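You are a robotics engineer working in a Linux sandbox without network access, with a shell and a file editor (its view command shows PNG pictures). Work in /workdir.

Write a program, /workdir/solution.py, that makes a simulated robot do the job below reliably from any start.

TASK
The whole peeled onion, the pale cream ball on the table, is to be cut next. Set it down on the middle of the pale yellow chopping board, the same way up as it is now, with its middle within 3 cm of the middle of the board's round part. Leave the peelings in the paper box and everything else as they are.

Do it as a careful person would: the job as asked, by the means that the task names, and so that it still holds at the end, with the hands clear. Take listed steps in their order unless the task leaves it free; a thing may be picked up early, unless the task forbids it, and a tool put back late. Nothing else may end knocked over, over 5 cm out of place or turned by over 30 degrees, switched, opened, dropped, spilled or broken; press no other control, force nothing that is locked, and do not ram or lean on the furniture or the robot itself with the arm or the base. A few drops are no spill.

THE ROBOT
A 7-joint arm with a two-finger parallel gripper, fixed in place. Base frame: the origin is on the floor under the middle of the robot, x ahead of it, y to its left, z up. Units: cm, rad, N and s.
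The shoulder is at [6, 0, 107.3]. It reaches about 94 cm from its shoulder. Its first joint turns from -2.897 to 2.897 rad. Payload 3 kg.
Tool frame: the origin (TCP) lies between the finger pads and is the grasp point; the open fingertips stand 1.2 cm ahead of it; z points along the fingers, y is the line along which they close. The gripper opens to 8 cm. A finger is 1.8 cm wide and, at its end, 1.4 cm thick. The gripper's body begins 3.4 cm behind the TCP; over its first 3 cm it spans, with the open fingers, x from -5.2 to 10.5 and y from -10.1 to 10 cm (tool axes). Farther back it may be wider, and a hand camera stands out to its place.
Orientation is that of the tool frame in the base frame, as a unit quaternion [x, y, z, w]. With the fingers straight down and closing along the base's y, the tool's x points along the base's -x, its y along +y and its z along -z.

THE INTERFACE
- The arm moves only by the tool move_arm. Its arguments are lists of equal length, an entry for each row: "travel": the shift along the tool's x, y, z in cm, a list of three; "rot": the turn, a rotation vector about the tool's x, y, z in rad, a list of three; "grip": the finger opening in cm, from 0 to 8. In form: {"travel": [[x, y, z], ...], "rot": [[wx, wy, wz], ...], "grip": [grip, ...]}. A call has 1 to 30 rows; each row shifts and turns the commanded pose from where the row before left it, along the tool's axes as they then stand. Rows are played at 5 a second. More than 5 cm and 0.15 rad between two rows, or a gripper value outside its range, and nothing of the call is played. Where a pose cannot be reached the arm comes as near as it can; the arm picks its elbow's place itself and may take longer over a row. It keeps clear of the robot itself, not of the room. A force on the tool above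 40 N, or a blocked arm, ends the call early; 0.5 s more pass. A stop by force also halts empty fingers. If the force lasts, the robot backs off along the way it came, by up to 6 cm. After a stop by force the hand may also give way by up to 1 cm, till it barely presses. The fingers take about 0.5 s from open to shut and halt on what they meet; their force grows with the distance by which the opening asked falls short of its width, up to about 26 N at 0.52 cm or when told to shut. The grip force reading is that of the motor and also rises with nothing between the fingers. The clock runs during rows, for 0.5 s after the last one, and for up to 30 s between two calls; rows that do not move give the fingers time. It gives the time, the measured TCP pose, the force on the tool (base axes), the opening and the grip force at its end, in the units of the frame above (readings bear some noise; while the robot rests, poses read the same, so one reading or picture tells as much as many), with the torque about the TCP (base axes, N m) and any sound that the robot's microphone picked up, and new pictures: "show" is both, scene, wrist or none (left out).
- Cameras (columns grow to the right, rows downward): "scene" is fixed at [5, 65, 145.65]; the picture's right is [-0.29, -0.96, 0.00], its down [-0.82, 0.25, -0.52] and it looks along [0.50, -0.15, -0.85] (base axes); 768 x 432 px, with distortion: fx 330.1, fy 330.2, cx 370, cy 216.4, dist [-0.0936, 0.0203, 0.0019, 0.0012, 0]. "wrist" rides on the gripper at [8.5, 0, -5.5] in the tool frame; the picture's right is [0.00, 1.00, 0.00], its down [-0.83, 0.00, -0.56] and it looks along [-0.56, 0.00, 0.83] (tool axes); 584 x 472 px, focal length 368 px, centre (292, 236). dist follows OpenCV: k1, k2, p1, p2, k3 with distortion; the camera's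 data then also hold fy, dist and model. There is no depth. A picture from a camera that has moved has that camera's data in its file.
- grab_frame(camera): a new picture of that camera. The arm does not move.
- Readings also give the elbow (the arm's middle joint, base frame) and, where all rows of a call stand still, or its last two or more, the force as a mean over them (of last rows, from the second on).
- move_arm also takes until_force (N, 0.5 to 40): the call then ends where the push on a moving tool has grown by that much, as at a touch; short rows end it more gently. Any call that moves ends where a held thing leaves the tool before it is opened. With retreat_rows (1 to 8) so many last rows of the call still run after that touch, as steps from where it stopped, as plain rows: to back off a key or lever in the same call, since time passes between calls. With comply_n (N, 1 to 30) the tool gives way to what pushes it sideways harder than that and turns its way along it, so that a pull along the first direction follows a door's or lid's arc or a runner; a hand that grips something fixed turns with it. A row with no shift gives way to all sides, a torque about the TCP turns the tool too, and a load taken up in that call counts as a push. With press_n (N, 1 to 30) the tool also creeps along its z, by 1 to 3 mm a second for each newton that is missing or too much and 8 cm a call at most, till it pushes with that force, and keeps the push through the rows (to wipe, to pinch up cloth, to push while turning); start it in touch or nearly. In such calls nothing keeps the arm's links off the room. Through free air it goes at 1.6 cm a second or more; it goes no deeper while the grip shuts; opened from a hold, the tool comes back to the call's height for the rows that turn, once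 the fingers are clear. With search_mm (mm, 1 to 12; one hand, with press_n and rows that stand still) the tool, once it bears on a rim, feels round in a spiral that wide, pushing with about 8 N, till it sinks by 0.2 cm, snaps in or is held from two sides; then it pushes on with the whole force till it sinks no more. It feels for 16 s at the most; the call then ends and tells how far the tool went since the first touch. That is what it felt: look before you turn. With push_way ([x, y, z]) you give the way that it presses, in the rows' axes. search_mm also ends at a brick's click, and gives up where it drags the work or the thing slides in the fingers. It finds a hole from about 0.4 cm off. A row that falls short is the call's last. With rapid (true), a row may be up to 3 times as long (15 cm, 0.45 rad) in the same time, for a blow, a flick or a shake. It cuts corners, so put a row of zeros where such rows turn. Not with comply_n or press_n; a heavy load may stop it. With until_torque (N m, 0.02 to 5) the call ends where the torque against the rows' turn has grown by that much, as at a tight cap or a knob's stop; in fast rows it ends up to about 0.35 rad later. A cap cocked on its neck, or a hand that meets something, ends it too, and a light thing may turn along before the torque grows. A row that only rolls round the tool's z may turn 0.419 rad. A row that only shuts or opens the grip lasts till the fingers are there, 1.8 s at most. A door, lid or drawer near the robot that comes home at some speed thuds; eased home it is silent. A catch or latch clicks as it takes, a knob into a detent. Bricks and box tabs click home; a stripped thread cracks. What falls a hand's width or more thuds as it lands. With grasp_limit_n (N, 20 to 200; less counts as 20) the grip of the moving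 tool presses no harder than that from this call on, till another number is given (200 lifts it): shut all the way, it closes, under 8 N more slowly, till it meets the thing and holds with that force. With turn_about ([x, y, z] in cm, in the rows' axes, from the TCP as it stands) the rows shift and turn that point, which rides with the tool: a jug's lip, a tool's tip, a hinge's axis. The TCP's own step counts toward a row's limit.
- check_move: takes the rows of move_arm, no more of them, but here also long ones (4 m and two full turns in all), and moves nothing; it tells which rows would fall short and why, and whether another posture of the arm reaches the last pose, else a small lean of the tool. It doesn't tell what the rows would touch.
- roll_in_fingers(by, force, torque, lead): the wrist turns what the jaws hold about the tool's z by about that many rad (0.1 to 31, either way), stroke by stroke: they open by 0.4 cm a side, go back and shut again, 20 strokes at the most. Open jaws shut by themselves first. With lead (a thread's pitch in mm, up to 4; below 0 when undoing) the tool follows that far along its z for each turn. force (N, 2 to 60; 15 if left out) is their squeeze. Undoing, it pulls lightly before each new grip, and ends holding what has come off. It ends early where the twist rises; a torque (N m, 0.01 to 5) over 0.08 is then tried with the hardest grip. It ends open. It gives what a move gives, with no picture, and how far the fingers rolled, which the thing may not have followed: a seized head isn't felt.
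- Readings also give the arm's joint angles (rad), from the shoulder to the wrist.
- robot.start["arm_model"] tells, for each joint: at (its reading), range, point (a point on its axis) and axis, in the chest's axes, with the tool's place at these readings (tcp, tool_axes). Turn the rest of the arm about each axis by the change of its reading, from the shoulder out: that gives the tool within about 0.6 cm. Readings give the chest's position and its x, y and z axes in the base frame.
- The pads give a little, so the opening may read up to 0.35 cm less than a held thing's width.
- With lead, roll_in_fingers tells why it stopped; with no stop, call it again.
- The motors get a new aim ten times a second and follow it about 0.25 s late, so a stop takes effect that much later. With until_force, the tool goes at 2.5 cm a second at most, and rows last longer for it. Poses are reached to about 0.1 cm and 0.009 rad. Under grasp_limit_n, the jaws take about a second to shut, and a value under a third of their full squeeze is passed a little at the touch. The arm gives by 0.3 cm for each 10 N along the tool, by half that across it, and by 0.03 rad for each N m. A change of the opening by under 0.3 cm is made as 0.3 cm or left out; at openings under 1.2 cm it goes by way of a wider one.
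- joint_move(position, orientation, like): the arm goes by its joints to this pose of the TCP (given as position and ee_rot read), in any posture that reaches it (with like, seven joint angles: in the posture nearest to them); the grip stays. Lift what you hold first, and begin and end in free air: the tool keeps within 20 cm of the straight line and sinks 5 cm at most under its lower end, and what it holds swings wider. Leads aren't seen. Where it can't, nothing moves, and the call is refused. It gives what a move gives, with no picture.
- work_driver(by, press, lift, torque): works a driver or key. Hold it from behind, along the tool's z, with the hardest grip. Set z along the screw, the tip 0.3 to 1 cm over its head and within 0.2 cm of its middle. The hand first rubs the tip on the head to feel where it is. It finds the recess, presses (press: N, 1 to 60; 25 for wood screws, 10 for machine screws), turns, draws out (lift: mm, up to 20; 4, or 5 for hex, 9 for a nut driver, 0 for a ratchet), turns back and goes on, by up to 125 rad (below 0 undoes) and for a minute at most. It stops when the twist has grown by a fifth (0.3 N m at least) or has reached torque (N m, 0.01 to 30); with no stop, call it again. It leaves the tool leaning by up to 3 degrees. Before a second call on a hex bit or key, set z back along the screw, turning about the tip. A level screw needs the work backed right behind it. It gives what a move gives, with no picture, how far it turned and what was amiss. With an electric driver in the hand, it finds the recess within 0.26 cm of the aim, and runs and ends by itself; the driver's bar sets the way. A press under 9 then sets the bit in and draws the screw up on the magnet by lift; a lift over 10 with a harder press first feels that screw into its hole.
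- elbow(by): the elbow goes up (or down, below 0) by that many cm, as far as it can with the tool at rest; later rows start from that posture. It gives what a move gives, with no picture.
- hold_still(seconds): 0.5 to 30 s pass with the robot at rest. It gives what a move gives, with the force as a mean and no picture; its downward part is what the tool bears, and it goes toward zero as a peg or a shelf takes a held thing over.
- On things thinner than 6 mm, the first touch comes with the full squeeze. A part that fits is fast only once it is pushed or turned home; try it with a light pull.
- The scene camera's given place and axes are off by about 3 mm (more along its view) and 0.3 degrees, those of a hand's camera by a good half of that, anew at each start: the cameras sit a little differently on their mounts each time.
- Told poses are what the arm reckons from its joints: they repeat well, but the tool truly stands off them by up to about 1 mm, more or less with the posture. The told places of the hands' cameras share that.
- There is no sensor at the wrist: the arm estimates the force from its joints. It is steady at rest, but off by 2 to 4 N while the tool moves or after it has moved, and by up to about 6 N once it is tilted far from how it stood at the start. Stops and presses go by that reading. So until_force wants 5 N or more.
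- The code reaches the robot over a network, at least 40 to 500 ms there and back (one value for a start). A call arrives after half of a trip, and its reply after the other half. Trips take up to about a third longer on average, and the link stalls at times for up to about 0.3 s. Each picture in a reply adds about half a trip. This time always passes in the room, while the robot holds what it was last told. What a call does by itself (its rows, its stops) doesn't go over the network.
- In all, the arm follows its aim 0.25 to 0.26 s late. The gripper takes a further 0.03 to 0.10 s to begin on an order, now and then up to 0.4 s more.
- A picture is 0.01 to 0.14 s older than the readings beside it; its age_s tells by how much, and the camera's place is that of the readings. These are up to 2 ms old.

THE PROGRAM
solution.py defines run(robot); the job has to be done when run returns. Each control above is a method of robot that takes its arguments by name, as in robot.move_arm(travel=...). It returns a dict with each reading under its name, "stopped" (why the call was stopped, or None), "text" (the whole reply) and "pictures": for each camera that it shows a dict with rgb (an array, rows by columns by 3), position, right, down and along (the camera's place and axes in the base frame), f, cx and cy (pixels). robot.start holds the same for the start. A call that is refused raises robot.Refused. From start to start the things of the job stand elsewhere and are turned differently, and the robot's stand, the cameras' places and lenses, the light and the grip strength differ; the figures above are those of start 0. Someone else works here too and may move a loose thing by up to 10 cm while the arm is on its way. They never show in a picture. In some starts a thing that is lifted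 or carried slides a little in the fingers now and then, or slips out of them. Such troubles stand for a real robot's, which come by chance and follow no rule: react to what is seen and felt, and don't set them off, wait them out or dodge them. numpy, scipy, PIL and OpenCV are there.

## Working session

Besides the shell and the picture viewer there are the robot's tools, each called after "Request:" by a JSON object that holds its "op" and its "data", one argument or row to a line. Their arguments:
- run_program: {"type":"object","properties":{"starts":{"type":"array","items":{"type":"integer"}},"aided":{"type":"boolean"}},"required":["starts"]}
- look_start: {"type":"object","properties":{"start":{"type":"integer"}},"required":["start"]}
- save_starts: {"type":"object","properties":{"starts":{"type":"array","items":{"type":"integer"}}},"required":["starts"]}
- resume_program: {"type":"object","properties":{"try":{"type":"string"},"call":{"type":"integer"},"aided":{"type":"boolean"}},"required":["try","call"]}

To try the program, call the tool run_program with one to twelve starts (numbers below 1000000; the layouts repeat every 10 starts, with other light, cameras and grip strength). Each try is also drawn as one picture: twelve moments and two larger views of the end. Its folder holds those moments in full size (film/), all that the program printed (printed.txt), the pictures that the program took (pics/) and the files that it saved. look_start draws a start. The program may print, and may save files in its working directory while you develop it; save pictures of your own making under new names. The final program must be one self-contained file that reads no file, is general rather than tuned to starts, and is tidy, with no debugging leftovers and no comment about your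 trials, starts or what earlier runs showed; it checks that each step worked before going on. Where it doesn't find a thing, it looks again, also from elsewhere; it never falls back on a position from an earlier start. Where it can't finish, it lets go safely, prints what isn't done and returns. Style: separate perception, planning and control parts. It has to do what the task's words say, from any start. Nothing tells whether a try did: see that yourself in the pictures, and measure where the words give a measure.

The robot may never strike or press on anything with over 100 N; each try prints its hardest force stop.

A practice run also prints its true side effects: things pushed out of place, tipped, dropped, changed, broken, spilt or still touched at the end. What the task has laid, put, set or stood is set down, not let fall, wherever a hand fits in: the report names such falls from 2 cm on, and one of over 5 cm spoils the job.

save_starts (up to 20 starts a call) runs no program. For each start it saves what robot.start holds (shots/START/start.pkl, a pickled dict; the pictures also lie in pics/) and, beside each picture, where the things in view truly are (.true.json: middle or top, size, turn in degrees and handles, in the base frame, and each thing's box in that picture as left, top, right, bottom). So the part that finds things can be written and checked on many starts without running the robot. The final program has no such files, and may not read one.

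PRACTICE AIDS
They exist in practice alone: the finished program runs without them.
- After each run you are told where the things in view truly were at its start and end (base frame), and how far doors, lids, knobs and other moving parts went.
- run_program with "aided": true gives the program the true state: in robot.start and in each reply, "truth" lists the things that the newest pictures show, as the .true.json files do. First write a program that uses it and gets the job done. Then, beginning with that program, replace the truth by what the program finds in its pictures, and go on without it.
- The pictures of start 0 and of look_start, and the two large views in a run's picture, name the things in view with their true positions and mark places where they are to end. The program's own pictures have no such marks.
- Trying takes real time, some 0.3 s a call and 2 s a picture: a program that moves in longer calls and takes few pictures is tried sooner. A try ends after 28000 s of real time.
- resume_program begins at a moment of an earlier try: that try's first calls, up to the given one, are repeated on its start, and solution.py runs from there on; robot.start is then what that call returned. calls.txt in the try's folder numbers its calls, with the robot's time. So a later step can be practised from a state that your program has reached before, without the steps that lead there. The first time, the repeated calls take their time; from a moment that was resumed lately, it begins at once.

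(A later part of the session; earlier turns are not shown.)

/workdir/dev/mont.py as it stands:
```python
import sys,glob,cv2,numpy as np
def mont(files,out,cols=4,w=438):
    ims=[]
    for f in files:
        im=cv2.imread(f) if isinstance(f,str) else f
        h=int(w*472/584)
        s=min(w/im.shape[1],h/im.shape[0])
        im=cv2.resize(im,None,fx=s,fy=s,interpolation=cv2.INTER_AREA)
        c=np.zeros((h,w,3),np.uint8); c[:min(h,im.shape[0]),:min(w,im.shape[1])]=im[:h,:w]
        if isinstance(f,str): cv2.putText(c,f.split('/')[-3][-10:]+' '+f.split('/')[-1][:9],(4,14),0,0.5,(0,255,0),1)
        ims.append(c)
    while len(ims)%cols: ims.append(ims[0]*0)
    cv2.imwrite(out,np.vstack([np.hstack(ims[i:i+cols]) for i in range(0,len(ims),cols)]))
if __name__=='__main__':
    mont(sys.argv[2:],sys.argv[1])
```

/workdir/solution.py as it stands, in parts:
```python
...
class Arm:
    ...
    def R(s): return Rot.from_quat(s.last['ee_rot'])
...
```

```bash
cd /workdir; head -24 runs/003_start1/printed.txt | cut -c1-200; python3 - <<'EOF'
import pickle
L=pickle.load(open('runs/003_start1/log.pkl','rb'))
print(L[-1][1].keys())
for t,l in L[-3:]:
    print([ (x['name'],x.get('size'),x.get('foot_top_z')) for x in l['truth'] if x['name'] in('folded paper box','curry plate','onion skin','outer onion layer','carrot peeling')])
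    break
print([ (x['name'],x.get('centre'),x.get('size'),x.get('foot_top_z')) for x in L[-1][1]['truth']])
EOF
python3 dev/mont.py /tmp/a.png $(ls runs/003_start1/pics/*.png | tail -n +3 | head -16)
```

```text
start None [35.61, 32.98, 103.99] None [0.0, 0.0, 0.0] 8.0 0.2 0.0
     [([35.9, 61.0, 74.9], -152.0, 0), ([16.5, 70.0, 73.0], -135.0, None)]
board [12.76 62.37 96.94] [12.68, 62.31, 96.91] None [1.4, -0.2, -1.0] 8.0 0.0 3.1
     [([35.9, 61.0, 74.9], -152.0, 0), ([16.5, 70.0, 73.0], -135.0, None)]
v1 [36.81 62.86 90.44] [36.91, 62.91, 90.51] None [0.8, 1.9, -0.3] 8.0 0.0 5.9
     [([35.9, 61.0, 74.9], -152.0, 0), ([16.5, 70.0, 73.0], -135.0, None)]
v2 [34.02 61.86 90.44] [33.98, 61.79, 90.37] None [2.0, 0.3, -0.8] 8.0 0.1 9.5
     [([35.9, 61.0, 74.9], -152.0, 0), ([16.5, 70.0, 73.0], -135.0, None)]
v3 [37.73 61.97 90.44] [37.72, 62.01, 90.38] None [0.9, 0.9, -0.5] 8.0 0.1 14.1
     [([35.9, 61.0, 74.9], -152.0, 0), ([16.5, 70.0, 73.0], -135.0, None)]
hover [35.9 61.  80.9] [35.89, 60.89, 80.9] None [1.1, -0.1, -0.4] 8.0 0.1 15.9
     [([33.8, 67.8, 74.9], -158.0, 0), ([16.5, 70.0, 73.0], -135.0, None)]
hover [33.8 67.8 80.9] [33.8, 67.9, 80.89] None [2.4, -0.1, -1.5] 8.0 0.0 17.9
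     [([33.6, 68.2, 74.9], -158.0, 0), ([16.5, 70.0, 73.0], -135.0, None)]
hover [33.6 68.2 80.9] [33.61, 68.18, 80.97] None [0.9, 0.0, -0.6] 8.0 0.0 19.5
     [([33.6, 68.2, 74.9], -158.0, 0), ([16.5, 70.0, 73.0], -135.0, None)]
down [33.6 68.2 75.1] [33.64, 68.15, 75.08] None [0.8, -0.8, 1.2] 8.0 0.0 23.0
     [([33.6, 68.2, 74.9], -158.0, 0), ([16.5, 70.0, 73.0], -135.0, None)]
grip None [33.62, 68.17, 75.06] None [1.3, 1.0, -1.2] 7.0 35.0 24.8
     [([33.6, 68.2, 74.9], -158.0, 0), ([16.5, 70.0, 73.0], -135.0, None)]
lift [33.6 68.2 78.1] [33.71, 68.33, 78.77] stopped in row 5: the held thing left the tool; the commanded pose is now the measured one [2.0, -0.9, 7.6] 0.0 24.9 27.2
     [([33.9, 69.0, 74.8], -164.0, 0), ([16.5, 70.0, 73.0], -135.0, None)]
time_s: 27.2
position: [33.71, 68.33, 78.77]
dict_keys(['stopped', 'text', 'time_s', 'position', 'ee_rot', 'ft_force', 'ft_torque', 'opening', 'grasp_force', 'joint angles', 'elbow', "joints allow a turn about the tool's z of", 'chest position', 'chest axes', 'truth', 'pictures'])
[('onion skin', [3.1, 3.2, 4.6], [72.1, 76.8]), ('onion skin', [6.4, 5.7, 6.7], [71.3, 78.9]), ('outer onion layer', [12.6, 6.8, 5.9], [72.1, 78.0]), ('folded paper box', [14.9, 9.7, 4.0], [72.0, 76.0])]
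[('peeled onion', [16.5, 70.0, 75.9], [7.5, 7.1, 5.7], [73.0, 78.7]), ('bamboo chopping board', [16.4, 68.5, 72.5], [19.5, 17.3, 1.0], [72.0, 73.0]), ('carrot peeling', [20.7, 83.8, 74.3], [1.0, 4.4, 4.5], [72.0, 76.6]), ('carrot peeling', [21.8, 84.0, 74.6], [1.3, 4.4, 5.2], [71.9, 77.3]), ('onion skin', [22.8, 85.8, 74.4], [3.1, 3.2, 4.6], [72.1, 76.8]), ('curry plate', [-6.4, 79.2, 74.2], [20.0, 19.7, 4.5], [72.0, 76.5]), ('onion skin', [25.3, 86.1, 75.1], [6.4, 5.7, 6.7], [71.3, 78.9]), ('onion skin', [18.3, 88.3, 73.7], [2.1, 4.0, 3.2], [72.1, 75.3]), ('outer onion layer', [19.8, 87.3, 75.1], [12.6, 6.8, 5.9], [72.1, 78.0]), ('folded paper box', [23.8, 89.4, 74.0], [14.9, 9.7, 4.0], [72.0, 76.0]), ('spoon', [7.1, 95.5, 72.9], [18.9, 3.9, 1.8], [72.0, 73.8]), ('onion end', [26.2, 94.2, 73.2], [2.4, 2.4, 2.1], [72.1, 74.2])]
```

View /tmp/a.png

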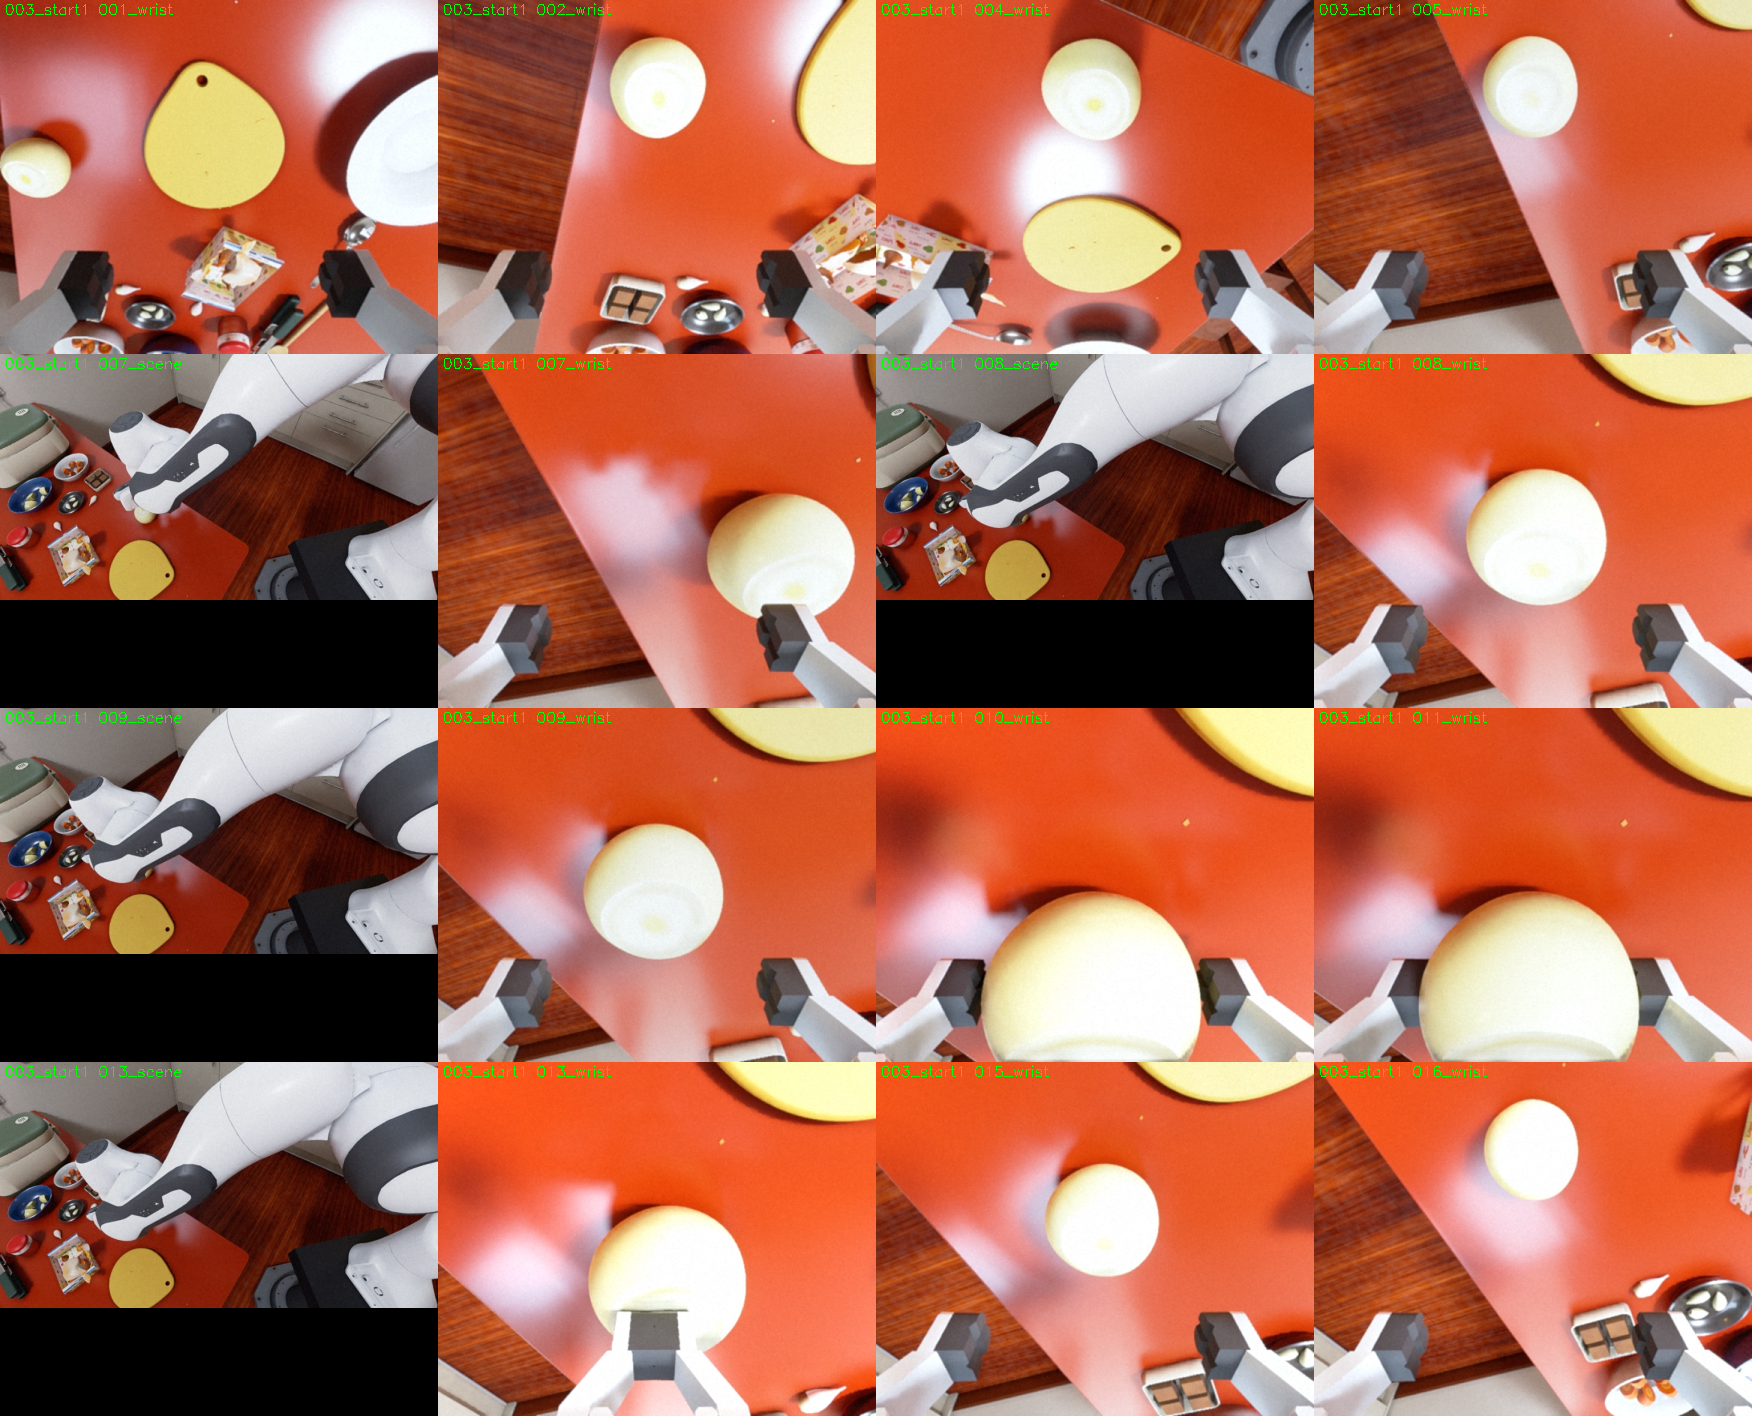

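```bash
cd /workdir; cat > dev/data.py <<'EOF'
import pickle,glob,json,numpy as np
def load(pattern='runs/00[23]_start*'):
    out=[]
    for d in sorted(glob.glob(pattern)):
        try: L=pickle.load(open(d+'/log.pkl','rb'))
        except Exception: continue
        on=None;b=None
        for tag,l in L:
            for t in l.get('truth') or []:
                if t['name']=='peeled onion': on=t
                if 'top' in t: b=np.array(t['top'])
            for cam,p in (l.get('pictures') or {}).items():
                out.append(dict(run=d.split('/')[-1],tag=tag,cam=cam,pic=p,on=on,b=b,l=l))
    return out
def shots():
    out=[]
    for d in sorted(glob.glob('shots/*'),key=lambda s:int(s.split('/')[1])):
        s=pickle.load(open(d+'/start.pkl','rb')); T=json.load(open(d+'/pics/000_scene.true.json'))['things']
        on=[t for t in T if t['name']=='peeled onion'][0]; b=np.array([t for t in T if 'top' in t][0]['top'])
        for cam,p in s['pictures'].items(): out.append(dict(run=d,tag='start',cam=cam,pic=p,on=on,b=b,l=s))
    return out
def proj(p,X):
    d=np.asarray(X,float)-p['position']; z=d@p['along']; x=d@p['right']/z; y=d@p['down']/z
    if 'dist' in p:
        k1,k2,p1,p2,k3=p['dist']; r=x*x+y*y; s=1+k1*r+k2*r*r+k3*r**3
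        x,y=x*s+2*p1*x*y+p2*(r+2*x*x), y*s+p1*(r+2*y*y)+2*p2*x*y
    return np.stack([x*p['f']+p['cx'],y*p.get('fy',p['f'])+p['cy']],-1)
EOF
cat > dev/hull.py <<'EOF'
import sys; sys.path.insert(0,'dev')
from data import *; import cv2
D=[d for d in load()+shots() if d['cam']=='wrist' and d['tag'] in('v1','v2','v3','hover','board','top','obl','obl2','hover5','hover10','start','down') and d['on']['centre'][2]<75]
g=np.arange(-4.2,4.21,0.1); X=np.stack(np.meshgrid(g,g,g,indexing='ij'),-1).reshape(-1,3)
n=np.zeros(len(X)); o=np.zeros(len(X))
for d in D:
    if d['run']=='003_start1' and d['tag']=='hover': continue
    p=d['pic']; y=np.radians(d['on']['yaw']); R=np.array([[np.cos(y),-np.sin(y),0],[np.sin(y),np.cos(y),0],[0,0,1]])
    W=X@R.T+d['on']['centre']
    uv=np.round(proj(p,W)).astype(int); im=p['rgb'].astype(float)
    m=im[...,1]/(im[...,0]+1)<0.68
    ok=(uv[:,0]>=0)&(uv[:,0]<584)&(uv[:,1]>=0)&(uv[:,1]<472)
    n+=ok; o[ok]+=m[uv[ok,1],uv[ok,0]]
V=(o<=3).reshape(len(g),len(g),len(g))
for k in range(8,78,3):
    s=V[:,:,k]
    if s.any(): 
        i,j=np.nonzero(s); print('%.1f'%g[k],'x %.1f %.1f y %.1f %.1f'%(g[i.min()],g[i.max()],g[j.min()],g[j.max()]),'r %.2f'%np.sqrt(s.sum()*.01/np.pi))
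S=V.any(2); i,j=np.nonzero(S); P=np.c_[g[i],g[j]]
for a in range(0,180,15):
    u=P@[np.cos(np.radians(a)),np.sin(np.radians(a))]; print(a,'w %.2f mid %.2f'%(np.ptp(u),(u.max()+u.min())/2))
top=np.hstack([cv2.resize(V.any(a).T[::-1].astype(np.uint8)*255,(400,400),interpolation=0) for a in (2,1,0)])
rows=[]
for d in [d for d in load() if d['tag']=='board'][:3]:
    gg=np.linspace(-14,14,400); xx,yy=np.meshgrid(gg,-gg); b=d['b']
    uv=proj(d['pic'],np.stack([xx+b[0],yy+b[1],xx*0+73],-1)).astype(np.float32)
    im=cv2.remap(d['pic']['rgb'][...,::-1].copy(),uv[...,0],uv[...,1],1); cv2.circle(im,(200,200),int(8.5*400/28),(255,0,0),1); cv2.circle(im,(200,200),2,(255,0,0),1); rows.append(im)
cv2.imwrite('/tmp/a.png',np.vstack([cv2.cvtColor(top,cv2.COLOR_GRAY2BGR),np.hstack(rows)]))
EOF
python3 dev/hull.py
```

```text
-3.4 x -1.2 1.5 y -1.7 1.0 r 1.32
-3.1 x -1.5 1.7 y -2.0 1.3 r 1.62
-2.8 x -1.8 2.0 y -2.2 1.8 r 1.92
-2.5 x -2.0 2.2 y -2.4 2.0 r 2.16
-2.2 x -2.2 2.4 y -2.7 2.2 r 2.40
-1.9 x -2.4 2.6 y -3.0 2.3 r 2.63
-1.6 x -2.7 2.9 y -3.2 2.6 r 2.87
-1.3 x -3.0 3.0 y -3.3 2.9 r 3.09
-1.0 x -3.2 3.3 y -3.4 3.1 r 3.28
-0.7 x -3.4 3.4 y -3.5 3.2 r 3.41
-0.4 x -3.6 3.5 y -3.5 3.3 r 3.48
-0.1 x -3.5 3.6 y -3.5 3.4 r 3.52
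0.2 x -3.5 3.6 y -3.5 3.4 r 3.54
0.5 x -3.5 3.6 y -3.5 3.4 r 3.51
0.8 x -3.4 3.6 y -3.4 3.3 r 3.44
1.1 x -3.3 3.5 y -3.3 3.2 r 3.35
1.4 x -3.2 3.5 y -3.1 3.1 r 3.25
1.7 x -3.0 3.4 y -3.0 3.0 r 3.11
2.0 x -2.7 3.2 y -2.9 2.8 r 2.93
2.3 x -2.4 3.0 y -2.7 2.7 r 2.73
2.6 x -2.2 2.9 y -2.4 2.6 r 2.47
2.9 x -1.9 2.5 y -2.1 2.4 r 2.17
3.2 x -1.5 2.2 y -1.8 2.1 r 1.85
3.5 x -1.1 1.8 y -1.6 1.8 r 1.53
0 w 7.20 mid -0.00
15 w 7.31 mid -0.06
30 w 7.27 mid -0.13
45 w 7.21 mid -0.14
60 w 7.12 mid -0.10
75 w 7.04 mid -0.05
90 w 6.90 mid -0.05
105 w 6.87 mid -0.06
120 w 6.92 mid -0.09
135 w 7.00 mid -0.11
150 w 7.11 mid -0.12
165 w 7.22 mid -0.07
```

View /tmp/a.png

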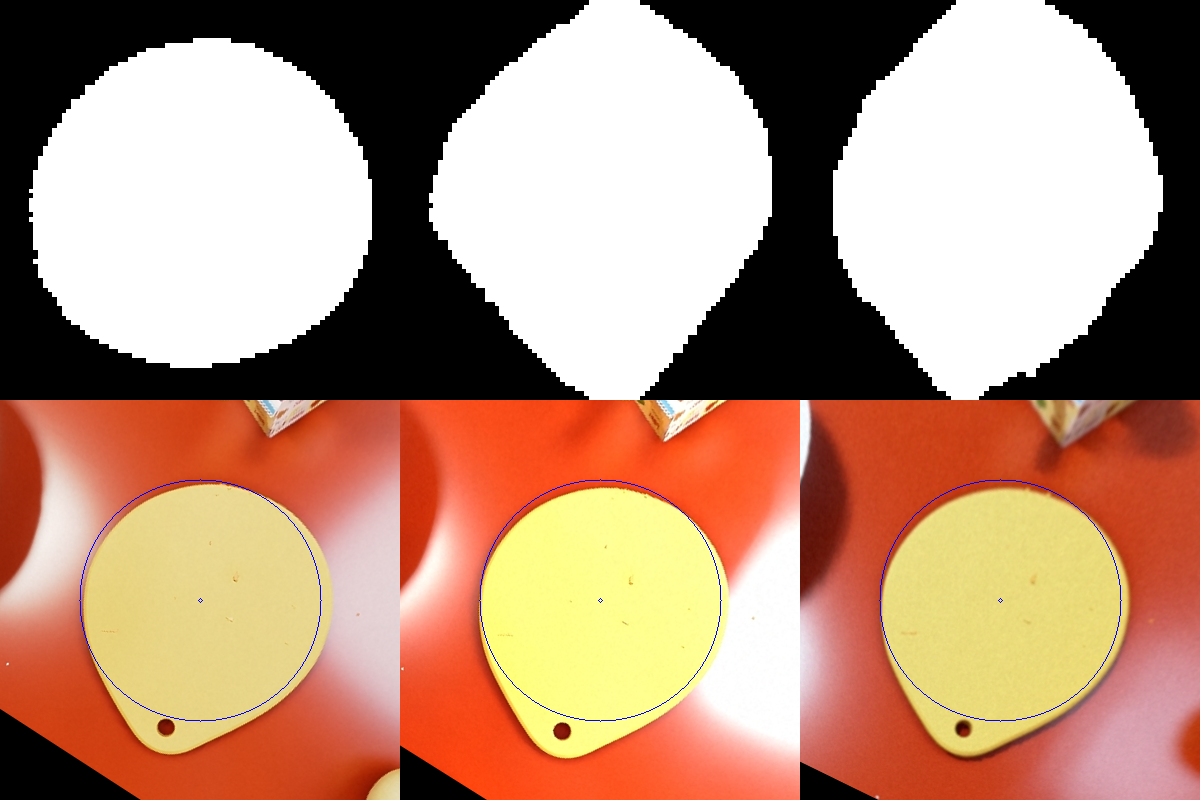

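```bash
cd /workdir; cat > dev/head.py <<'EOF'
"""Set the peeled onion down, the same way up, on the middle of the chopping board.

Lengths are in cm, angles in rad, places in the robot's base frame.
The parts: perception (pictures to things), planning (things to tool poses),
control (tool poses to arm calls) and the job that ties them together.
"""
from dataclasses import dataclass, replace

import cv2
import numpy as np
from scipy.optimize import least_squares
from scipy.spatial.transform import Rotation

UP = np.array([0.0, 0.0, 1.0])

# The robot.
SHOULDER = np.array([6.0, 0.0, 107.3])
ARM_REACH = 94.0
HAND_CAMERA = np.array([8.5, 0.0, -5.5])
JAWS_OPEN = 8.0

# Rough sizes of the things; the pictures refine them.
ONION_RADIUS = 3.6
ONION_FOOT = 3.0            # from its widest part down to the flat that it stands on
BOARD_RADIUS = 8.4          # of the round part
BOARD_THICKNESS = 1.0
TABLE_HEIGHTS = np.arange(58.0, 88.0, 3.0)


EOF
cat > dev/perc.py <<'EOF'
# ---------------------------------------------------------------- perception

class View:
    """One picture with the camera that took it."""

    def __init__(self, picture):
        self.rgb = cv2.GaussianBlur(picture["rgb"].astype(np.float32), (0, 0), 0.8)
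        self.origin = np.asarray(picture["position"], float)
        self.axes = np.array([picture["right"], picture["down"], picture["along"]], float)
        self.focal = np.array([picture["f"], picture.get("fy", picture["f"])])
        self.middle = np.array([picture["cx"], picture["cy"]])
        self.dist = np.asarray(picture.get("dist", np.zeros(5)), float)

    def project(self, points):
        """Pixels of base-frame points; NaN for those far outside the field of view."""
        local = (points - self.origin) @ self.axes.T
        ahead = local[..., 2] > 0.4 * np.linalg.norm(local, axis=-1)
        depth = np.where(ahead, local[..., 2], np.nan)
        x, y = local[..., 0] / depth, local[..., 1] / depth
        k1, k2, p1, p2, k3 = self.dist
        r2 = x * x + y * y
        radial = 1 + r2 * (k1 + r2 * (k2 + r2 * k3))
        bent = np.stack([x * radial + 2 * p1 * x * y + p2 * (r2 + 2 * x * x),
                         y * radial + p1 * (r2 + 2 * y * y) + 2 * p2 * x * y], -1)
        return bent * self.focal + self.middle

    def rays(self, pixels):
        """Unit directions, in the base frame, through an (n, 2) array of pixels."""
        bent = ((pixels - self.middle) / self.focal).reshape(-1, 1, 2)
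        flat = cv2.undistortPoints(bent, np.eye(3), self.dist).reshape(-1, 2)
        return unit(np.c_[flat, np.ones(len(flat))] @ self.axes)

    def colours(self, points):
        """Colours seen toward an (n, m, 3) array of points; NaN outside the picture."""
        pixels = np.nan_to_num(self.project(points), nan=-9.0).astype(np.float32)
        return cv2.remap(self.rgb, pixels[..., 0], pixels[..., 1], cv2.INTER_LINEAR,
                         borderMode=cv2.BORDER_CONSTANT, borderValue=(np.nan,) * 3)


@dataclass
class Onion:
    """An ellipsoid: mean radius, flattening along two level diagonals, and height ratio."""
    centre: np.ndarray
    radius: float = ONION_RADIUS
    oval: tuple = (0.0, 0.0)
    squat: float = 0.96
    support: float = 0.0        # least share of its outline that the pictures confirm

    @property
    def shape(self):
        """The matrix that maps the unit sphere onto the onion."""
        a, b = self.oval
        return self.radius * np.array([[1 + a, b, 0], [b, 1 - a, 0], [0, 0, self.squat]])

    @property
    def long_axis(self):
        return 0.5 * np.arctan2(self.oval[1], self.oval[0])

    @property
    def least_width(self):
        return 2 * self.radius * (1 - np.hypot(*self.oval))


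def unit(vectors):
    return vectors / np.linalg.norm(vectors, axis=-1, keepdims=True)


def ramp(value, low, high):
    """0 at low, 1 at high, and 0 for NaN."""
    return np.nan_to_num(np.clip((value - low) / (high - low), 0.0, 1.0))


def colour_ratios(rgb):
    """Green over red and blue over green: these hold under changes of brightness."""
    return rgb[..., 1] / (rgb[..., 0] + 1), rgb[..., 2] / (rgb[..., 1] + 1)


def cream(rgb):
    green, blue = colour_ratios(rgb)
    return (ramp(green, 0.66, 0.82) * ramp(blue, 0.25, 0.4) * ramp(blue, 1.25, 1.12)
            * ramp(rgb[..., 1], 50, 90))


def yellow(rgb):
    green, blue = colour_ratios(rgb)
    return (green > 0.72) & (green < 1.15) & (blue < 0.82) & (rgb[..., 1] > 70)


def red(rgb):
    return colour_ratios(rgb)[0] < 0.62


def rings(directions, count):
    """For each unit direction, a ring of unit vectors square to it."""
    first = unit(np.cross(directions, [0.8, 0.6, 0.0]))
    second = np.cross(directions, first)
    angle = np.linspace(0, 2 * np.pi, count, endpoint=False)[:, None]
    return first[..., None, :] * np.cos(angle) + second[..., None, :] * np.sin(angle)


def onion_guesses(view, heights, count=6):
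    """Places at the given heights where the picture shows a cream disc of the onion's size."""
    stride = 3
    rows, columns = np.nonzero(cream(view.rgb[::stride, ::stride]) > 0.7)
    if len(rows) == 0:
        return []
    rays = view.rays(stride * np.c_[columns, rows].astype(float))
    rays = rays[rays[:, 2] < -0.35]
    places, scores = [], []
    for height in heights:
        centres = view.origin + rays * ((height - view.origin[2]) / rays[:, 2:])
        centres = centres[np.linalg.norm(centres - SHOULDER, axis=1) < ARM_REACH]
        _, spaced = np.unique(np.round(centres / 0.4), axis=0, return_index=True)
        centres = centres[spaced][:30000]
        if len(centres) == 0:
            continue
        ring = ONION_RADIUS * rings(unit(centres - view.origin), 20)
        inside = view.colours(centres[:, None] + 0.82 * ring)
        outside = view.colours(centres[:, None] + 1.18 * ring)
        core = view.colours(centres[:, None] + 0.35 * ring[:, ::2])
        edge = cream(inside) * ramp(np.linalg.norm(inside - outside, axis=-1), 10, 70)
        pale = cream(core) * ramp(colour_ratios(core)[1], 0.55, 0.75)
        places.append(centres)
        scores.append(edge.mean(1) * pale.mean(1))
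    if not places:
        return []
    places, scores = np.concatenate(places), np.concatenate(scores)
    sights = unit(places - view.origin)
    guesses = []
    while len(guesses) < count and scores.max() > 0.25:
        best = places[np.argmax(scores)]
        guesses.append(Onion(best))
        apart = np.linalg.norm(sights - unit(best - view.origin), axis=1)
        scores[apart * np.linalg.norm(best - view.origin) < 0.6 * ONION_RADIUS] = 0.0
    return guesses


OUTLINE_POINTS = 72


def outline_rays(view, onion, span):
    """Rays to the sharp edges within span (a share of the radius) of the expected outline.

    Also returns how many of the outline's points lie in the picture.
    """
    eye = np.linalg.solve(onion.shape, view.origin - onion.centre)
    distance = np.linalg.norm(eye)
    spokes = rings(eye / distance, OUTLINE_POINTS) @ onion.shape / np.sqrt(1 - distance ** -2)
    pixel = distance / view.focal[0]
    half = 4
    steps = int(2 * span / pixel) + half + 1
    scales = 1 + 0.5 * pixel * np.arange(-steps, steps + 1)
    profile = view.colours(onion.centre + spokes[:, None] * scales[:, None])
    inside, outside = profile[:, :-2 * half], profile[:, 2 * half:]
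    jump = np.nan_to_num(np.linalg.norm(inside - outside, axis=-1))
    strength = jump * cream(inside)
    peak = strength.argmax(1)
    near = np.abs(np.arange(jump.shape[1]) - peak[:, None]) <= half
    weight = near * np.clip(jump - 0.6 * (jump * near).max(1, keepdims=True), 1e-6, None)
    scale = (weight * scales[half:-half]).sum(1) / weight.sum(1)
    in_picture = np.isfinite(profile[:, steps, 0])
    found = in_picture & (strength.max(1) > 22) & (peak > 0) & (peak < jump.shape[1] - 1)
    edges = onion.centre + spokes[found] * scale[found, None]
    return unit(edges - view.origin), in_picture.sum()


def outline_misses(view, onion, rays):
    """By how much each ray passes outside the onion."""
    inverse = np.linalg.inv(onion.shape)
    eye = inverse @ (view.origin - onion.centre)
    return onion.radius * (np.linalg.norm(np.cross(unit(rays @ inverse), eye), axis=1) - 1)


def fit_onion(views, guess, height_slack=5.0, size_slack=0.2, shape_slack=0.08):
    """Fit the ellipsoid to its outline in the views; the slacks say how far it may leave guess."""
    def build(p):
        return Onion(p[:3], p[3], (p[4], p[5]), p[6])

    prior = np.r_[guess.centre, guess.radius, guess.oval, guess.squat]
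    slack = np.array([5.0, 5.0, height_slack, size_slack, shape_slack, shape_slack,
                      shape_slack / 4])
    onion, params = guess, prior
    for span in (0.25, 0.15, 0.08):
        seen = [outline_rays(view, onion, span) for view in views]

        def residuals(p):
            model = build(p)
            misses = np.concatenate([outline_misses(view, model, rays)
                                     for view, (rays, _) in zip(views, seen)])
            robust = np.sign(misses) * np.sqrt(np.log1p((misses / (0.8 * span + 0.04)) ** 2))
            return np.r_[robust, (p - prior) / slack]

        params = least_squares(residuals, params, x_scale=slack, max_nfev=25).x
        onion = build(params)
        if min(np.linalg.norm(view.origin - onion.centre) for view in views) < 2 * onion.radius:
            return replace(guess, support=0.0)
    onion.support = min(np.sum(np.abs(outline_misses(view, onion, rays)) < 0.17)
                        / max(in_picture, 0.7 * OUTLINE_POINTS)
                        for view, (rays, in_picture) in zip(views, seen))
    return onion


def find_onions(view, heights, height_slack):
    """Onions that one picture shows at about these heights, the likeliest first."""
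    fits = [fit_onion([view], guess, height_slack, size_slack=0.06, shape_slack=0.03)
            for guess in onion_guesses(view, heights)]
    fits = [fit for fit in fits if fit.support > 0.5 and abs(fit.radius - ONION_RADIUS) < 0.35]
    return sorted(fits, key=lambda fit: -fit.support)


@dataclass
class Board:
    """The round part of the chopping board."""
    centre: np.ndarray
    radius: float
    seen: float                 # share of that disc which the pictures show as yellow


def find_board(views, height, around, extent, radius=None, hidden=None):
    """The disc at this height that covers the most yellow and the least bare table.

    hidden is an onion whose outline is left out of the pictures.
    """
    cell = 0.25
    steps = np.arange(-extent, extent + cell, cell)
    x, y = np.meshgrid(around[0] + steps, around[1] + steps)
    plane = np.stack([x, y, np.full_like(x, height)], -1)
    wood, table = np.zeros(x.shape, bool), np.zeros(x.shape, bool)
    for view in views:
        colours = view.colours(plane)
        if hidden is not None:
            gap = np.cross(unit(plane - view.origin), hidden.centre - view.origin)
            colours[np.linalg.norm(gap, axis=-1) < hidden.radius + 0.6] = np.nan
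        wood |= yellow(colours)
        table |= red(colours)
    evidence = (wood - 3.0 * (table & ~wood) - 0.02).astype(np.float32)
    evidence[np.linalg.norm(plane - SHOULDER, axis=-1) > ARM_REACH + 2 * BOARD_RADIUS] = -3.0
    best, best_score = None, 0.0
    for size in [radius] if radius else BOARD_RADIUS + np.arange(-1.5, 1.6, cell):
        span = np.arange(-int(size / cell), int(size / cell) + 1) * cell
        disc = (np.hypot(*np.meshgrid(span, span)) <= size).astype(np.float32)
        score = cv2.filter2D(evidence, -1, disc, borderType=cv2.BORDER_CONSTANT)
        centre = plane[np.unravel_index(np.argmax(score), score.shape)]
        covered = np.linalg.norm(plane - centre, axis=-1) <= size
        if score.max() > best_score and (table & ~wood)[covered].mean() < 0.06:
            best, best_score = Board(centre, size, wood[covered].mean()), score.max()
    return best


EOF
cat > dev/t1.py <<'EOF'
import sys,time; sys.path.insert(0,'dev')
from data import *
exec(open('dev/head.py').read()+open('dev/perc.py').read())
np.set_printoptions(precision=2,suppress=True)
for d in shots():
    if d['cam']!='scene': continue
    t=time.time(); v=View(d['pic']); f=find_onions(v,TABLE_HEIGHTS+ONION_FOOT,5.0); t1=time.time()-t
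    b=find_board([v],f[0].centre[2]-2,f[0].centre,50) if f else None
    print(d['run'],'%.1f %.1fs'%(t1,time.time()-t),[(str(x.centre-d['on']['centre']),round(float(x.support),2)) for x in f], b and (str(b.centre-d['b']),round(float(b.radius),2),round(float(b.seen),2)))
EOF
python3 dev/t1.py
```

```text
shots/0 0.7 1.0s [('[ 1.1   0.28 -1.69]', 1.0), ('[-13.77  30.03  12.6 ]', 0.57), ('[-27.61 -24.89   0.95]', 0.54)] ('[ 0.75  0.23 -1.79]', 8.9, 0.99)
shots/1 0.7 1.0s [('[ 2.71  1.54 -4.63]', 0.94), ('[-2.45 -1.34  4.76]', 0.64)] ('[ 1.36  1.04 -4.73]', 9.4, 0.97)
shots/2 0.8 1.0s [('[-0.03 -0.14  0.83]', 1.0), ('[-92.99 -46.85 -19.48]', 0.62)] ('[-0.28 -0.49  0.73]', 8.9, 0.95)
shots/3 0.6 0.8s [('[-0.31 -0.44 -0.2 ]', 1.0), ('[ -0.92 -23.67  -3.81]', 0.54), ('[-79.27 -16.94  15.31]', 0.51), ('[ 13.42 -26.95   0.37]', 0.51)] ('[-0.36 -0.99 -0.3 ]', 8.65, 0.95)
shots/4 0.6 0.8s [('[-0.1   0.44  1.37]', 1.0)] ('[ 0.3  -0.31  1.27]', 8.65, 0.96)
shots/5 0.5 0.7s [('[0.16 0.78 1.51]', 1.0), ('[ 0.26 41.52  8.68]', 0.64), ('[ 50.36 -62.39  -9.72]', 0.58)] ('[ 0.56 -0.02  1.41]', 8.4, 0.99)
shots/6 1.0 1.2s [('[0.51 0.26 0.82]', 1.0), ('[  1.95 -19.74   3.83]', 0.53), ('[-11.9  -17.72  -2.25]', 0.53)] ('[ 0.76 -0.34  0.72]', 8.65, 0.78)
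shots/7 0.8 1.0s [('[ 0.32 -0.    0.67]', 1.0), ('[ 1.07 44.    3.17]', 0.54)] ('[ 0.07 -0.1   0.57]', 9.15, 0.67)
shots/8 0.8 1.0s [('[-0.26  0.33  0.61]', 1.0), ('[-14.72  -6.52  16.17]', 0.53)] ('[-0.01 -0.07  0.51]', 8.65, 0.94)
shots/9 0.6 0.8s [('[0.57 0.13 0.29]', 1.0), ('[-60.35 -72.3  -19.98]', 0.53), ('[-11.67 -48.87 -20.48]', 0.51)] ('[ 0.57 -0.27  0.19]', 8.9, 0.96)
shots/10 0.7 0.9s [('[ 0.48  0.2  -1.16]', 1.0), ('[ 51.8  -88.18 -18.96]', 0.6), ('[ 18.57 -50.58  18.17]', 0.54), ('[-13.17  31.13   9.29]', 0.54)] ('[ 0.38 -0.1  -1.26]', 8.9, 0.97)
shots/11 0.7 0.9s [('[0.04 0.13 1.01]', 1.0), ('[-12.75  24.07   7.82]', 0.6), ('[-5.24 21.65 17.05]', 0.51)] ('[ 0.79 -0.37  0.91]', 8.65, 0.97)
shots/12 0.5 0.7s [('[-0.   -0.06  0.7 ]', 0.97), ('[-21.1  -23.93  -7.51]', 0.51)] ('[ 50.   -63.91   0.6 ]', 9.9, 0.92)
shots/13 0.7 0.9s [('[0.29 0.35 0.2 ]', 1.0), ('[-61.02 -50.63   9.54]', 0.6)] ('[0.49 0.55 0.1 ]', 9.15, 0.89)
shots/14 0.7 0.9s [('[-0.05  0.23 -0.1 ]', 1.0), ('[ 16.42 -31.15  12.73]', 0.62), ('[-3.69 40.66  7.8 ]', 0.56)] ('[ 0.35 -0.52 -0.2 ]', 8.9, 0.96)
shots/15 0.8 1.0s [('[-0.03  0.03  1.22]', 1.0)] ('[ 0.62 -1.02  1.12]', 8.9, 0.94)
shots/16 0.9 1.1s [('[0.01 0.39 1.38]', 1.0)] ('[-0.24 -0.96  1.28]', 8.65, 0.95)
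shots/17 0.7 0.9s [('[0.32 0.08 1.14]', 1.0), ('[-10.86 -18.17   0.36]', 0.61)] ('[ 0.07 -0.77  1.04]', 8.9, 0.94)
shots/18 0.6 0.8s [('[ 0.21 -0.25  0.18]', 1.0), ('[-4.93 33.54  7.73]', 0.58), ('[-4.55 37.42  2.12]', 0.53)] ('[ 0.46 -0.4   0.08]', 8.65, 0.99)
shots/19 0.9 1.1s [('[ 0.86 -0.03  0.36]', 0.92), ('[-20.73 -27.23  -1.37]', 0.6)] ('[ 1.61 -1.18  0.26]', 9.15, 0.86)
```

```bash
cd /workdir; python3 - <<'EOF'
s=open('dev/perc.py').read()
s=s.replace('''    return (green > 0.72) & (green < 1.15) & (blue < 0.82) & (rgb[..., 1] > 70)
''','''    return ramp(green, 0.68, 0.8) * ramp(blue, 0.92, 0.68) * ramp(rgb[..., 1], 50, 80)
''')
i=s.index('def find_board')
s=s[:i]+'''def find_board(views, height, around, extent, radius=None, hidden=None):
    """The free-standing disc at this height that covers most yellow and least bare table.

    hidden is an onion whose outline is left out of the pictures.
    """
    cell = 0.25
    steps = np.arange(-extent, extent + cell, cell)
    x, y = np.meshgrid(around[0] + steps, around[1] + steps)
    plane = np.stack([x, y, np.full_like(x, height)], -1)
    wood, table = np.zeros(x.shape), np.zeros(x.shape, bool)
    for view in views:
        colours = view.colours(plane)
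        if hidden is not None:
            gap = np.cross(unit(plane - view.origin), hidden.centre - view.origin)
            colours[np.linalg.norm(gap, axis=-1) < hidden.radius + 0.6] = np.nan
        wood = np.maximum(wood, yellow(colours))
        table |= red(colours)
    table &= wood < 0.5

    def total(values, inner, outer):
        span = np.arange(-int(outer / cell), int(outer / cell) + 1) * cell
        gap = np.hypot(*np.meshgrid(span, span))
        kernel = ((gap >= inner) & (gap <= outer)).astype(np.float32)
        sums = cv2.filter2D(values.astype(np.float32), -1, kernel,
                            borderType=cv2.BORDER_CONSTANT)
        return sums, kernel.sum()

    beyond, area = total(wood, 1.3 * BOARD_RADIUS, 1.6 * BOARD_RADIUS)
    allowed = (beyond < 0.2 * area) & (np.linalg.norm(plane - SHOULDER, axis=-1) < ARM_REACH + 10)
    best, best_score = None, 0.0
    for size in [radius] if radius else BOARD_RADIUS + np.arange(-1.5, 1.6, cell):
        score = allowed * total(1.1 * wood - 3.0 * table - 0.1, 0.0, size)[0]
        centre = plane[np.unravel_index(np.argmax(score), score.shape)]
        covered = np.linalg.norm(plane - centre, axis=-1) <= size
        if score.max() > best_score and table[covered].mean() < 0.06:
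            best, best_score = Board(centre, size, wood[covered].mean()), score.max()
    return best


'''
open('dev/perc.py','w').write(s)
EOF
python3 dev/t1.py | sed 's/\[(.*)\] //' | tr '\n' ';' | sed 's/shots\///g'; echo
cat > dev/t2.py <<'EOF'
import sys,time; sys.path.insert(0,'dev')
from data import *
exec(open('dev/head.py').read()+open('dev/perc.py').read())
np.set_printoptions(precision=2,suppress=True)
D=load('runs/003*')
for run in sorted({d['run'] for d in D}):
    R=[d for d in D if d['run']==run and d['cam']=='wrist']
    g=lambda t:[d for d in R if d['tag']==t][-1]
    c=np.array(g('v1')['on']['centre'])
    out=run[4:]
    for t in ('v1','v2','v3','hover','f1','f2'):
        d=g(t); f=find_onions(View(d['pic']),[d['on']['centre'][2]+1],1.5)
        out+=' %s:%s'%(t,'/'.join('%.2f'%x.support for x in f))+('(%.1f)'%np.linalg.norm((f[0].centre-d['on']['centre'])[:2]) if f else '')
    print(out)
    if run!='003_start1':
        for tags in (('v3','hover'),('v1','v2')):
            o=fit_onion([View(g(t)['pic']) for t in tags],Onion(c+[.2,-.2,.7]))
            y=np.radians(g('v1')['on']['yaw']); e=o.centre-c
            print('    ',tags,np.array([e[0]*np.cos(y)+e[1]*np.sin(y),-e[0]*np.sin(y)+e[1]*np.cos(y),e[2]]),'r %.2f w %.2f sq %.2f ax %.0f sup %.2f'%(o.radius,o.least_width,o.squat,(np.degrees(o.long_axis-y)+90)%180-90,o.support))
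    out='     board'
    for t in ('board','carry','f1','f2'):
        d=g(t); hid=Onion(np.array(d['on']['centre'])) if t=='carry' else None
        b=find_board([View(d['pic'])],73,d['b'],22,radius=8.6 if t!='board' else None,hidden=hid)
        out+=' %s %s'%(t,b and '%s %.1f %.2f'%((b.centre-d['b'])[:2],b.radius,b.seen))
    print(out)
EOF
python3 dev/t2.py
```

```text
0 0.7 0.9s ('[ 0.75  0.23 -1.79]', 8.9, 0.99);1 0.7 1.0s ('[ 1.36  1.04 -4.73]', 9.4, 0.96);2 0.8 0.9s ('[-0.28 -0.49  0.73]', 8.9, 0.94);3 0.5 0.7s ('[-0.36 -0.99 -0.3 ]', 8.65, 0.94);4 0.5 0.6s ('[ 0.3  -0.31  1.27]', 8.65, 0.96);5 0.4 0.5s ('[ 0.56 -0.02  1.41]', 8.4, 0.99);6 0.7 0.9s ('[ 0.76 -0.34  0.72]', 8.65, 0.78);7 0.6 0.7s ('[ 0.07 -0.1   0.57]', 9.15, 0.43);8 0.6 0.7s ('[-0.01 -0.07  0.51]', 8.65, 0.94);9 0.5 0.6s ('[ 0.82 -0.27  0.19]', 8.65, 0.99);10 0.5 0.6s ('[ 0.38 -0.1  -1.26]', 8.9, 0.96);11 0.5 0.6s ('[ 0.79 -0.37  0.91]', 8.65, 0.97);12 0.3 0.5s ('[ 0.5  -1.16  0.6 ]', 8.9, 0.93);13 0.5 0.6s ('[0.49 0.55 0.1 ]', 9.15, 0.73);14 0.5 0.6s ('[ 0.1  -0.27 -0.2 ]', 8.65, 0.99);15 0.5 0.7s ('[ 0.62 -1.02  1.12]', 8.9, 0.94);16 0.6 0.8s ('[-0.24 -0.96  1.28]', 8.65, 0.94);17 0.4 0.6s ('[ 0.07 -0.77  1.04]', 8.9, 0.93);18 0.4 0.6s ('[ 0.46 -0.4   0.08]', 8.65, 0.99);19 0.6 0.8s ('[ 1.61 -1.18  0.26]', 9.15, 0.86);
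start1 v1:1.00/0.83/0.56/0.55(0.1) v2:0.96/0.53(0.1) v3:1.00(0.2) hover:0.92(0.1) f1:0.96(0.2) f2:0.60/0.56(0.8)
     board board [ 0.25 -0.75] 8.7 0.98 carry [ 0. -1.] 8.6 0.44 f1 [ 0.25 -0.75] 8.6 0.58 f2 [ 0.25 -1.  ] 8.6 0.78
start13 v1:1.00/0.62/0.52(0.4) v2:1.00/0.75/0.61(0.2) v3:0.88/0.69/0.55/0.51(0.3) hover:0.92/0.81(0.3) f1:0.96/0.53(0.3) f2:0.64/0.51(12.5)
     ('v3', 'hover') [ 0.56 -0.1   0.37] r 3.43 w 6.74 sq 0.97 ax -85 sup 0.92
     ('v1', 'v2') [ 0.12 -0.11 -0.43] r 3.73 w 7.29 sq 0.95 ax 16 sup 0.97
     board board [ 0.25 -1.  ] 8.7 0.98 carry [ 0.5  -0.75] 8.6 0.29 f1 [ 0.5  -0.75] 8.6 0.62 f2 [ 0.25 -1.  ] 8.6 0.74
start18 v1:0.97(0.4) v2:1.00(0.5) v3:0.96(0.3) hover:0.83(0.4) f1:1.00/0.51(0.3) f2:0.74(1.1)
     ('v3', 'hover') [-0.13  0.18  0.32] r 3.68 w 7.05 sq 0.97 ax 10 sup 0.82
     ('v1', 'v2') [ 0.15  0.13 -1.05] r 3.90 w 7.45 sq 0.96 ax 22 sup 0.75
     board board [ 0.25 -1.  ] 8.9 0.96 carry [ 0.   -0.75] 8.6 0.46 f1 [ 0.25 -0.5 ] 8.6 0.68 f2 [ 0.   -0.75] 8.6 0.79
start2 v1:0.99/0.87(0.2) v2:1.00/0.81(0.0) v3:0.99(0.2) hover:0.88(0.1) f1:1.00(0.2) f2:0.72(0.9)
     ('v3', 'hover') [ 0.19 -0.15 -0.12] r 3.69 w 7.06 sq 0.97 ax 10 sup 0.86
     ('v1', 'v2') [ 0.06 -0.11  0.36] r 3.57 w 6.84 sq 0.96 ax 21 sup 0.99
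     board board [ 0.5  -0.75] 8.7 0.97 carry [ 0.5 -1. ] 8.6 0.48 f1 [ 0.5  -0.75] 8.6 0.69 f2 [ 0.5  -0.75] 8.6 0.81
start3 v1:1.00/0.51/0.51(0.1) v2:1.00/0.82/0.76(0.1) v3:0.89/0.64(0.1) hover:1.00(0.2) f1:0.97(0.1) f2:0.71/0.57(0.6)
     ('v3', 'hover') [ 0.21 -0.04  0.32] r 3.41 w 6.69 sq 0.97 ax -79 sup 0.88
     ('v1', 'v2') [-0.02 -0.1   0.23] r 3.58 w 7.02 sq 0.95 ax 18 sup 1.00
     board board [ 0.25 -0.5 ] 8.4 1.00 carry [ 0.25 -0.5 ] 8.6 0.54 f1 [ 0.25 -0.5 ] 8.6 0.67 f2 [ 0.25 -0.5 ] 8.6 0.83
start5 v1:0.90(0.6) v2:1.00/0.56(0.5) v3:0.90/0.65/0.64(0.6) hover:0.71(0.3) f1:0.96/0.54(0.6) f2:0.54(15.4)
     ('v3', 'hover') [ 0.52 -0.13  0.24] r 3.59 w 7.03 sq 0.95 ax 47 sup 0.71
     ('v1', 'v2') [ 0.28 -0.16 -0.85] r 3.83 w 7.49 sq 0.96 ax 18 sup 0.89
     board board [ 0.25 -1.25] 8.9 0.96 carry [ 0. -1.] 8.6 0.22 f1 [ 0.25 -1.  ] 8.6 0.63 f2 [ 0.25 -1.  ] 8.6 0.74
start6 v1:1.00(0.3) v2:1.00/0.53(0.2) v3:0.90/0.57(0.3) hover:0.82/0.64(0.4) f1:1.00(0.3) f2:0.56(1.2)
     ('v3', 'hover') [-0.11 -0.14  0.12] r 3.70 w 7.03 sq 0.97 ax 13 sup 0.83
     ('v1', 'v2') [-0.1  -0.11  0.2 ] r 3.68 w 7.01 sq 0.96 ax 10 sup 0.86
     board board [ 0.5  -0.75] 8.4 1.00 carry [ 0.5 -0.5] 8.6 0.54 f1 [ 0.5  -0.75] 8.6 0.65 f2 [ 0.5  -0.75] 8.6 0.79
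start7 v1:0.97(0.3) v2:1.00/0.74(0.4) v3:1.00/0.56(0.3) hover:0.86(0.5) f1:0.97(0.3) f2:0.64(0.8)
     ('v3', 'hover') [-0.12 -0.13  0.26] r 3.71 w 7.04 sq 0.98 ax 11 sup 0.86
     ('v1', 'v2') [ 0.11 -0.11 -0.42] r 3.81 w 7.28 sq 0.97 ax 12 sup 0.93
     board board [ 0.25 -0.75] 8.7 0.98 carry [ 0.5  -0.75] 8.6 0.50 f1 [ 0.5 -0.5] 8.6 0.65 f2 [ 0.25 -0.75] 8.6 0.78
start8 v1:0.97(0.3) v2:1.00(0.2) v3:0.97(0.3) hover:0.68(0.7) f1:0.99/0.58/0.53(0.3) f2:0.62/0.51(0.5)
     ('v3', 'hover') [-0.14 -0.07  0.4 ] r 3.69 w 7.05 sq 0.97 ax 10 sup 0.82
     ('v1', 'v2') [-0.05 -0.05  0.22] r 3.68 w 7.07 sq 0.96 ax 18 sup 0.99
     board board [ 0.25 -0.75] 8.7 0.99 carry [ 0. -1.] 8.6 0.54 f1 [ 0.5 -0.5] 8.6 0.69 f2 [ 0.25 -0.75] 8.6 0.82
start9 v1:0.85/0.82/0.69(0.3) v2:1.00/0.61(0.3) v3:1.00/0.72/0.68(0.3) hover:0.83(0.4) f1:0.96(0.4) f2:0.88/0.51(0.6)
     ('v3', 'hover') [-0.04 -0.1   0.03] r 3.72 w 7.05 sq 0.98 ax 11 sup 0.83
     ('v1', 'v2') [-0.11 -0.15  0.17] r 3.67 w 7.04 sq 0.96 ax 18 sup 0.82
     board board [ 0.75 -1.  ] 8.9 0.94 carry [ 0.5 -1. ] 8.6 0.39 f1 [ 0.5  -0.75] 8.6 0.75 f2 [ 0.5  -0.75] 8.6 0.77
```

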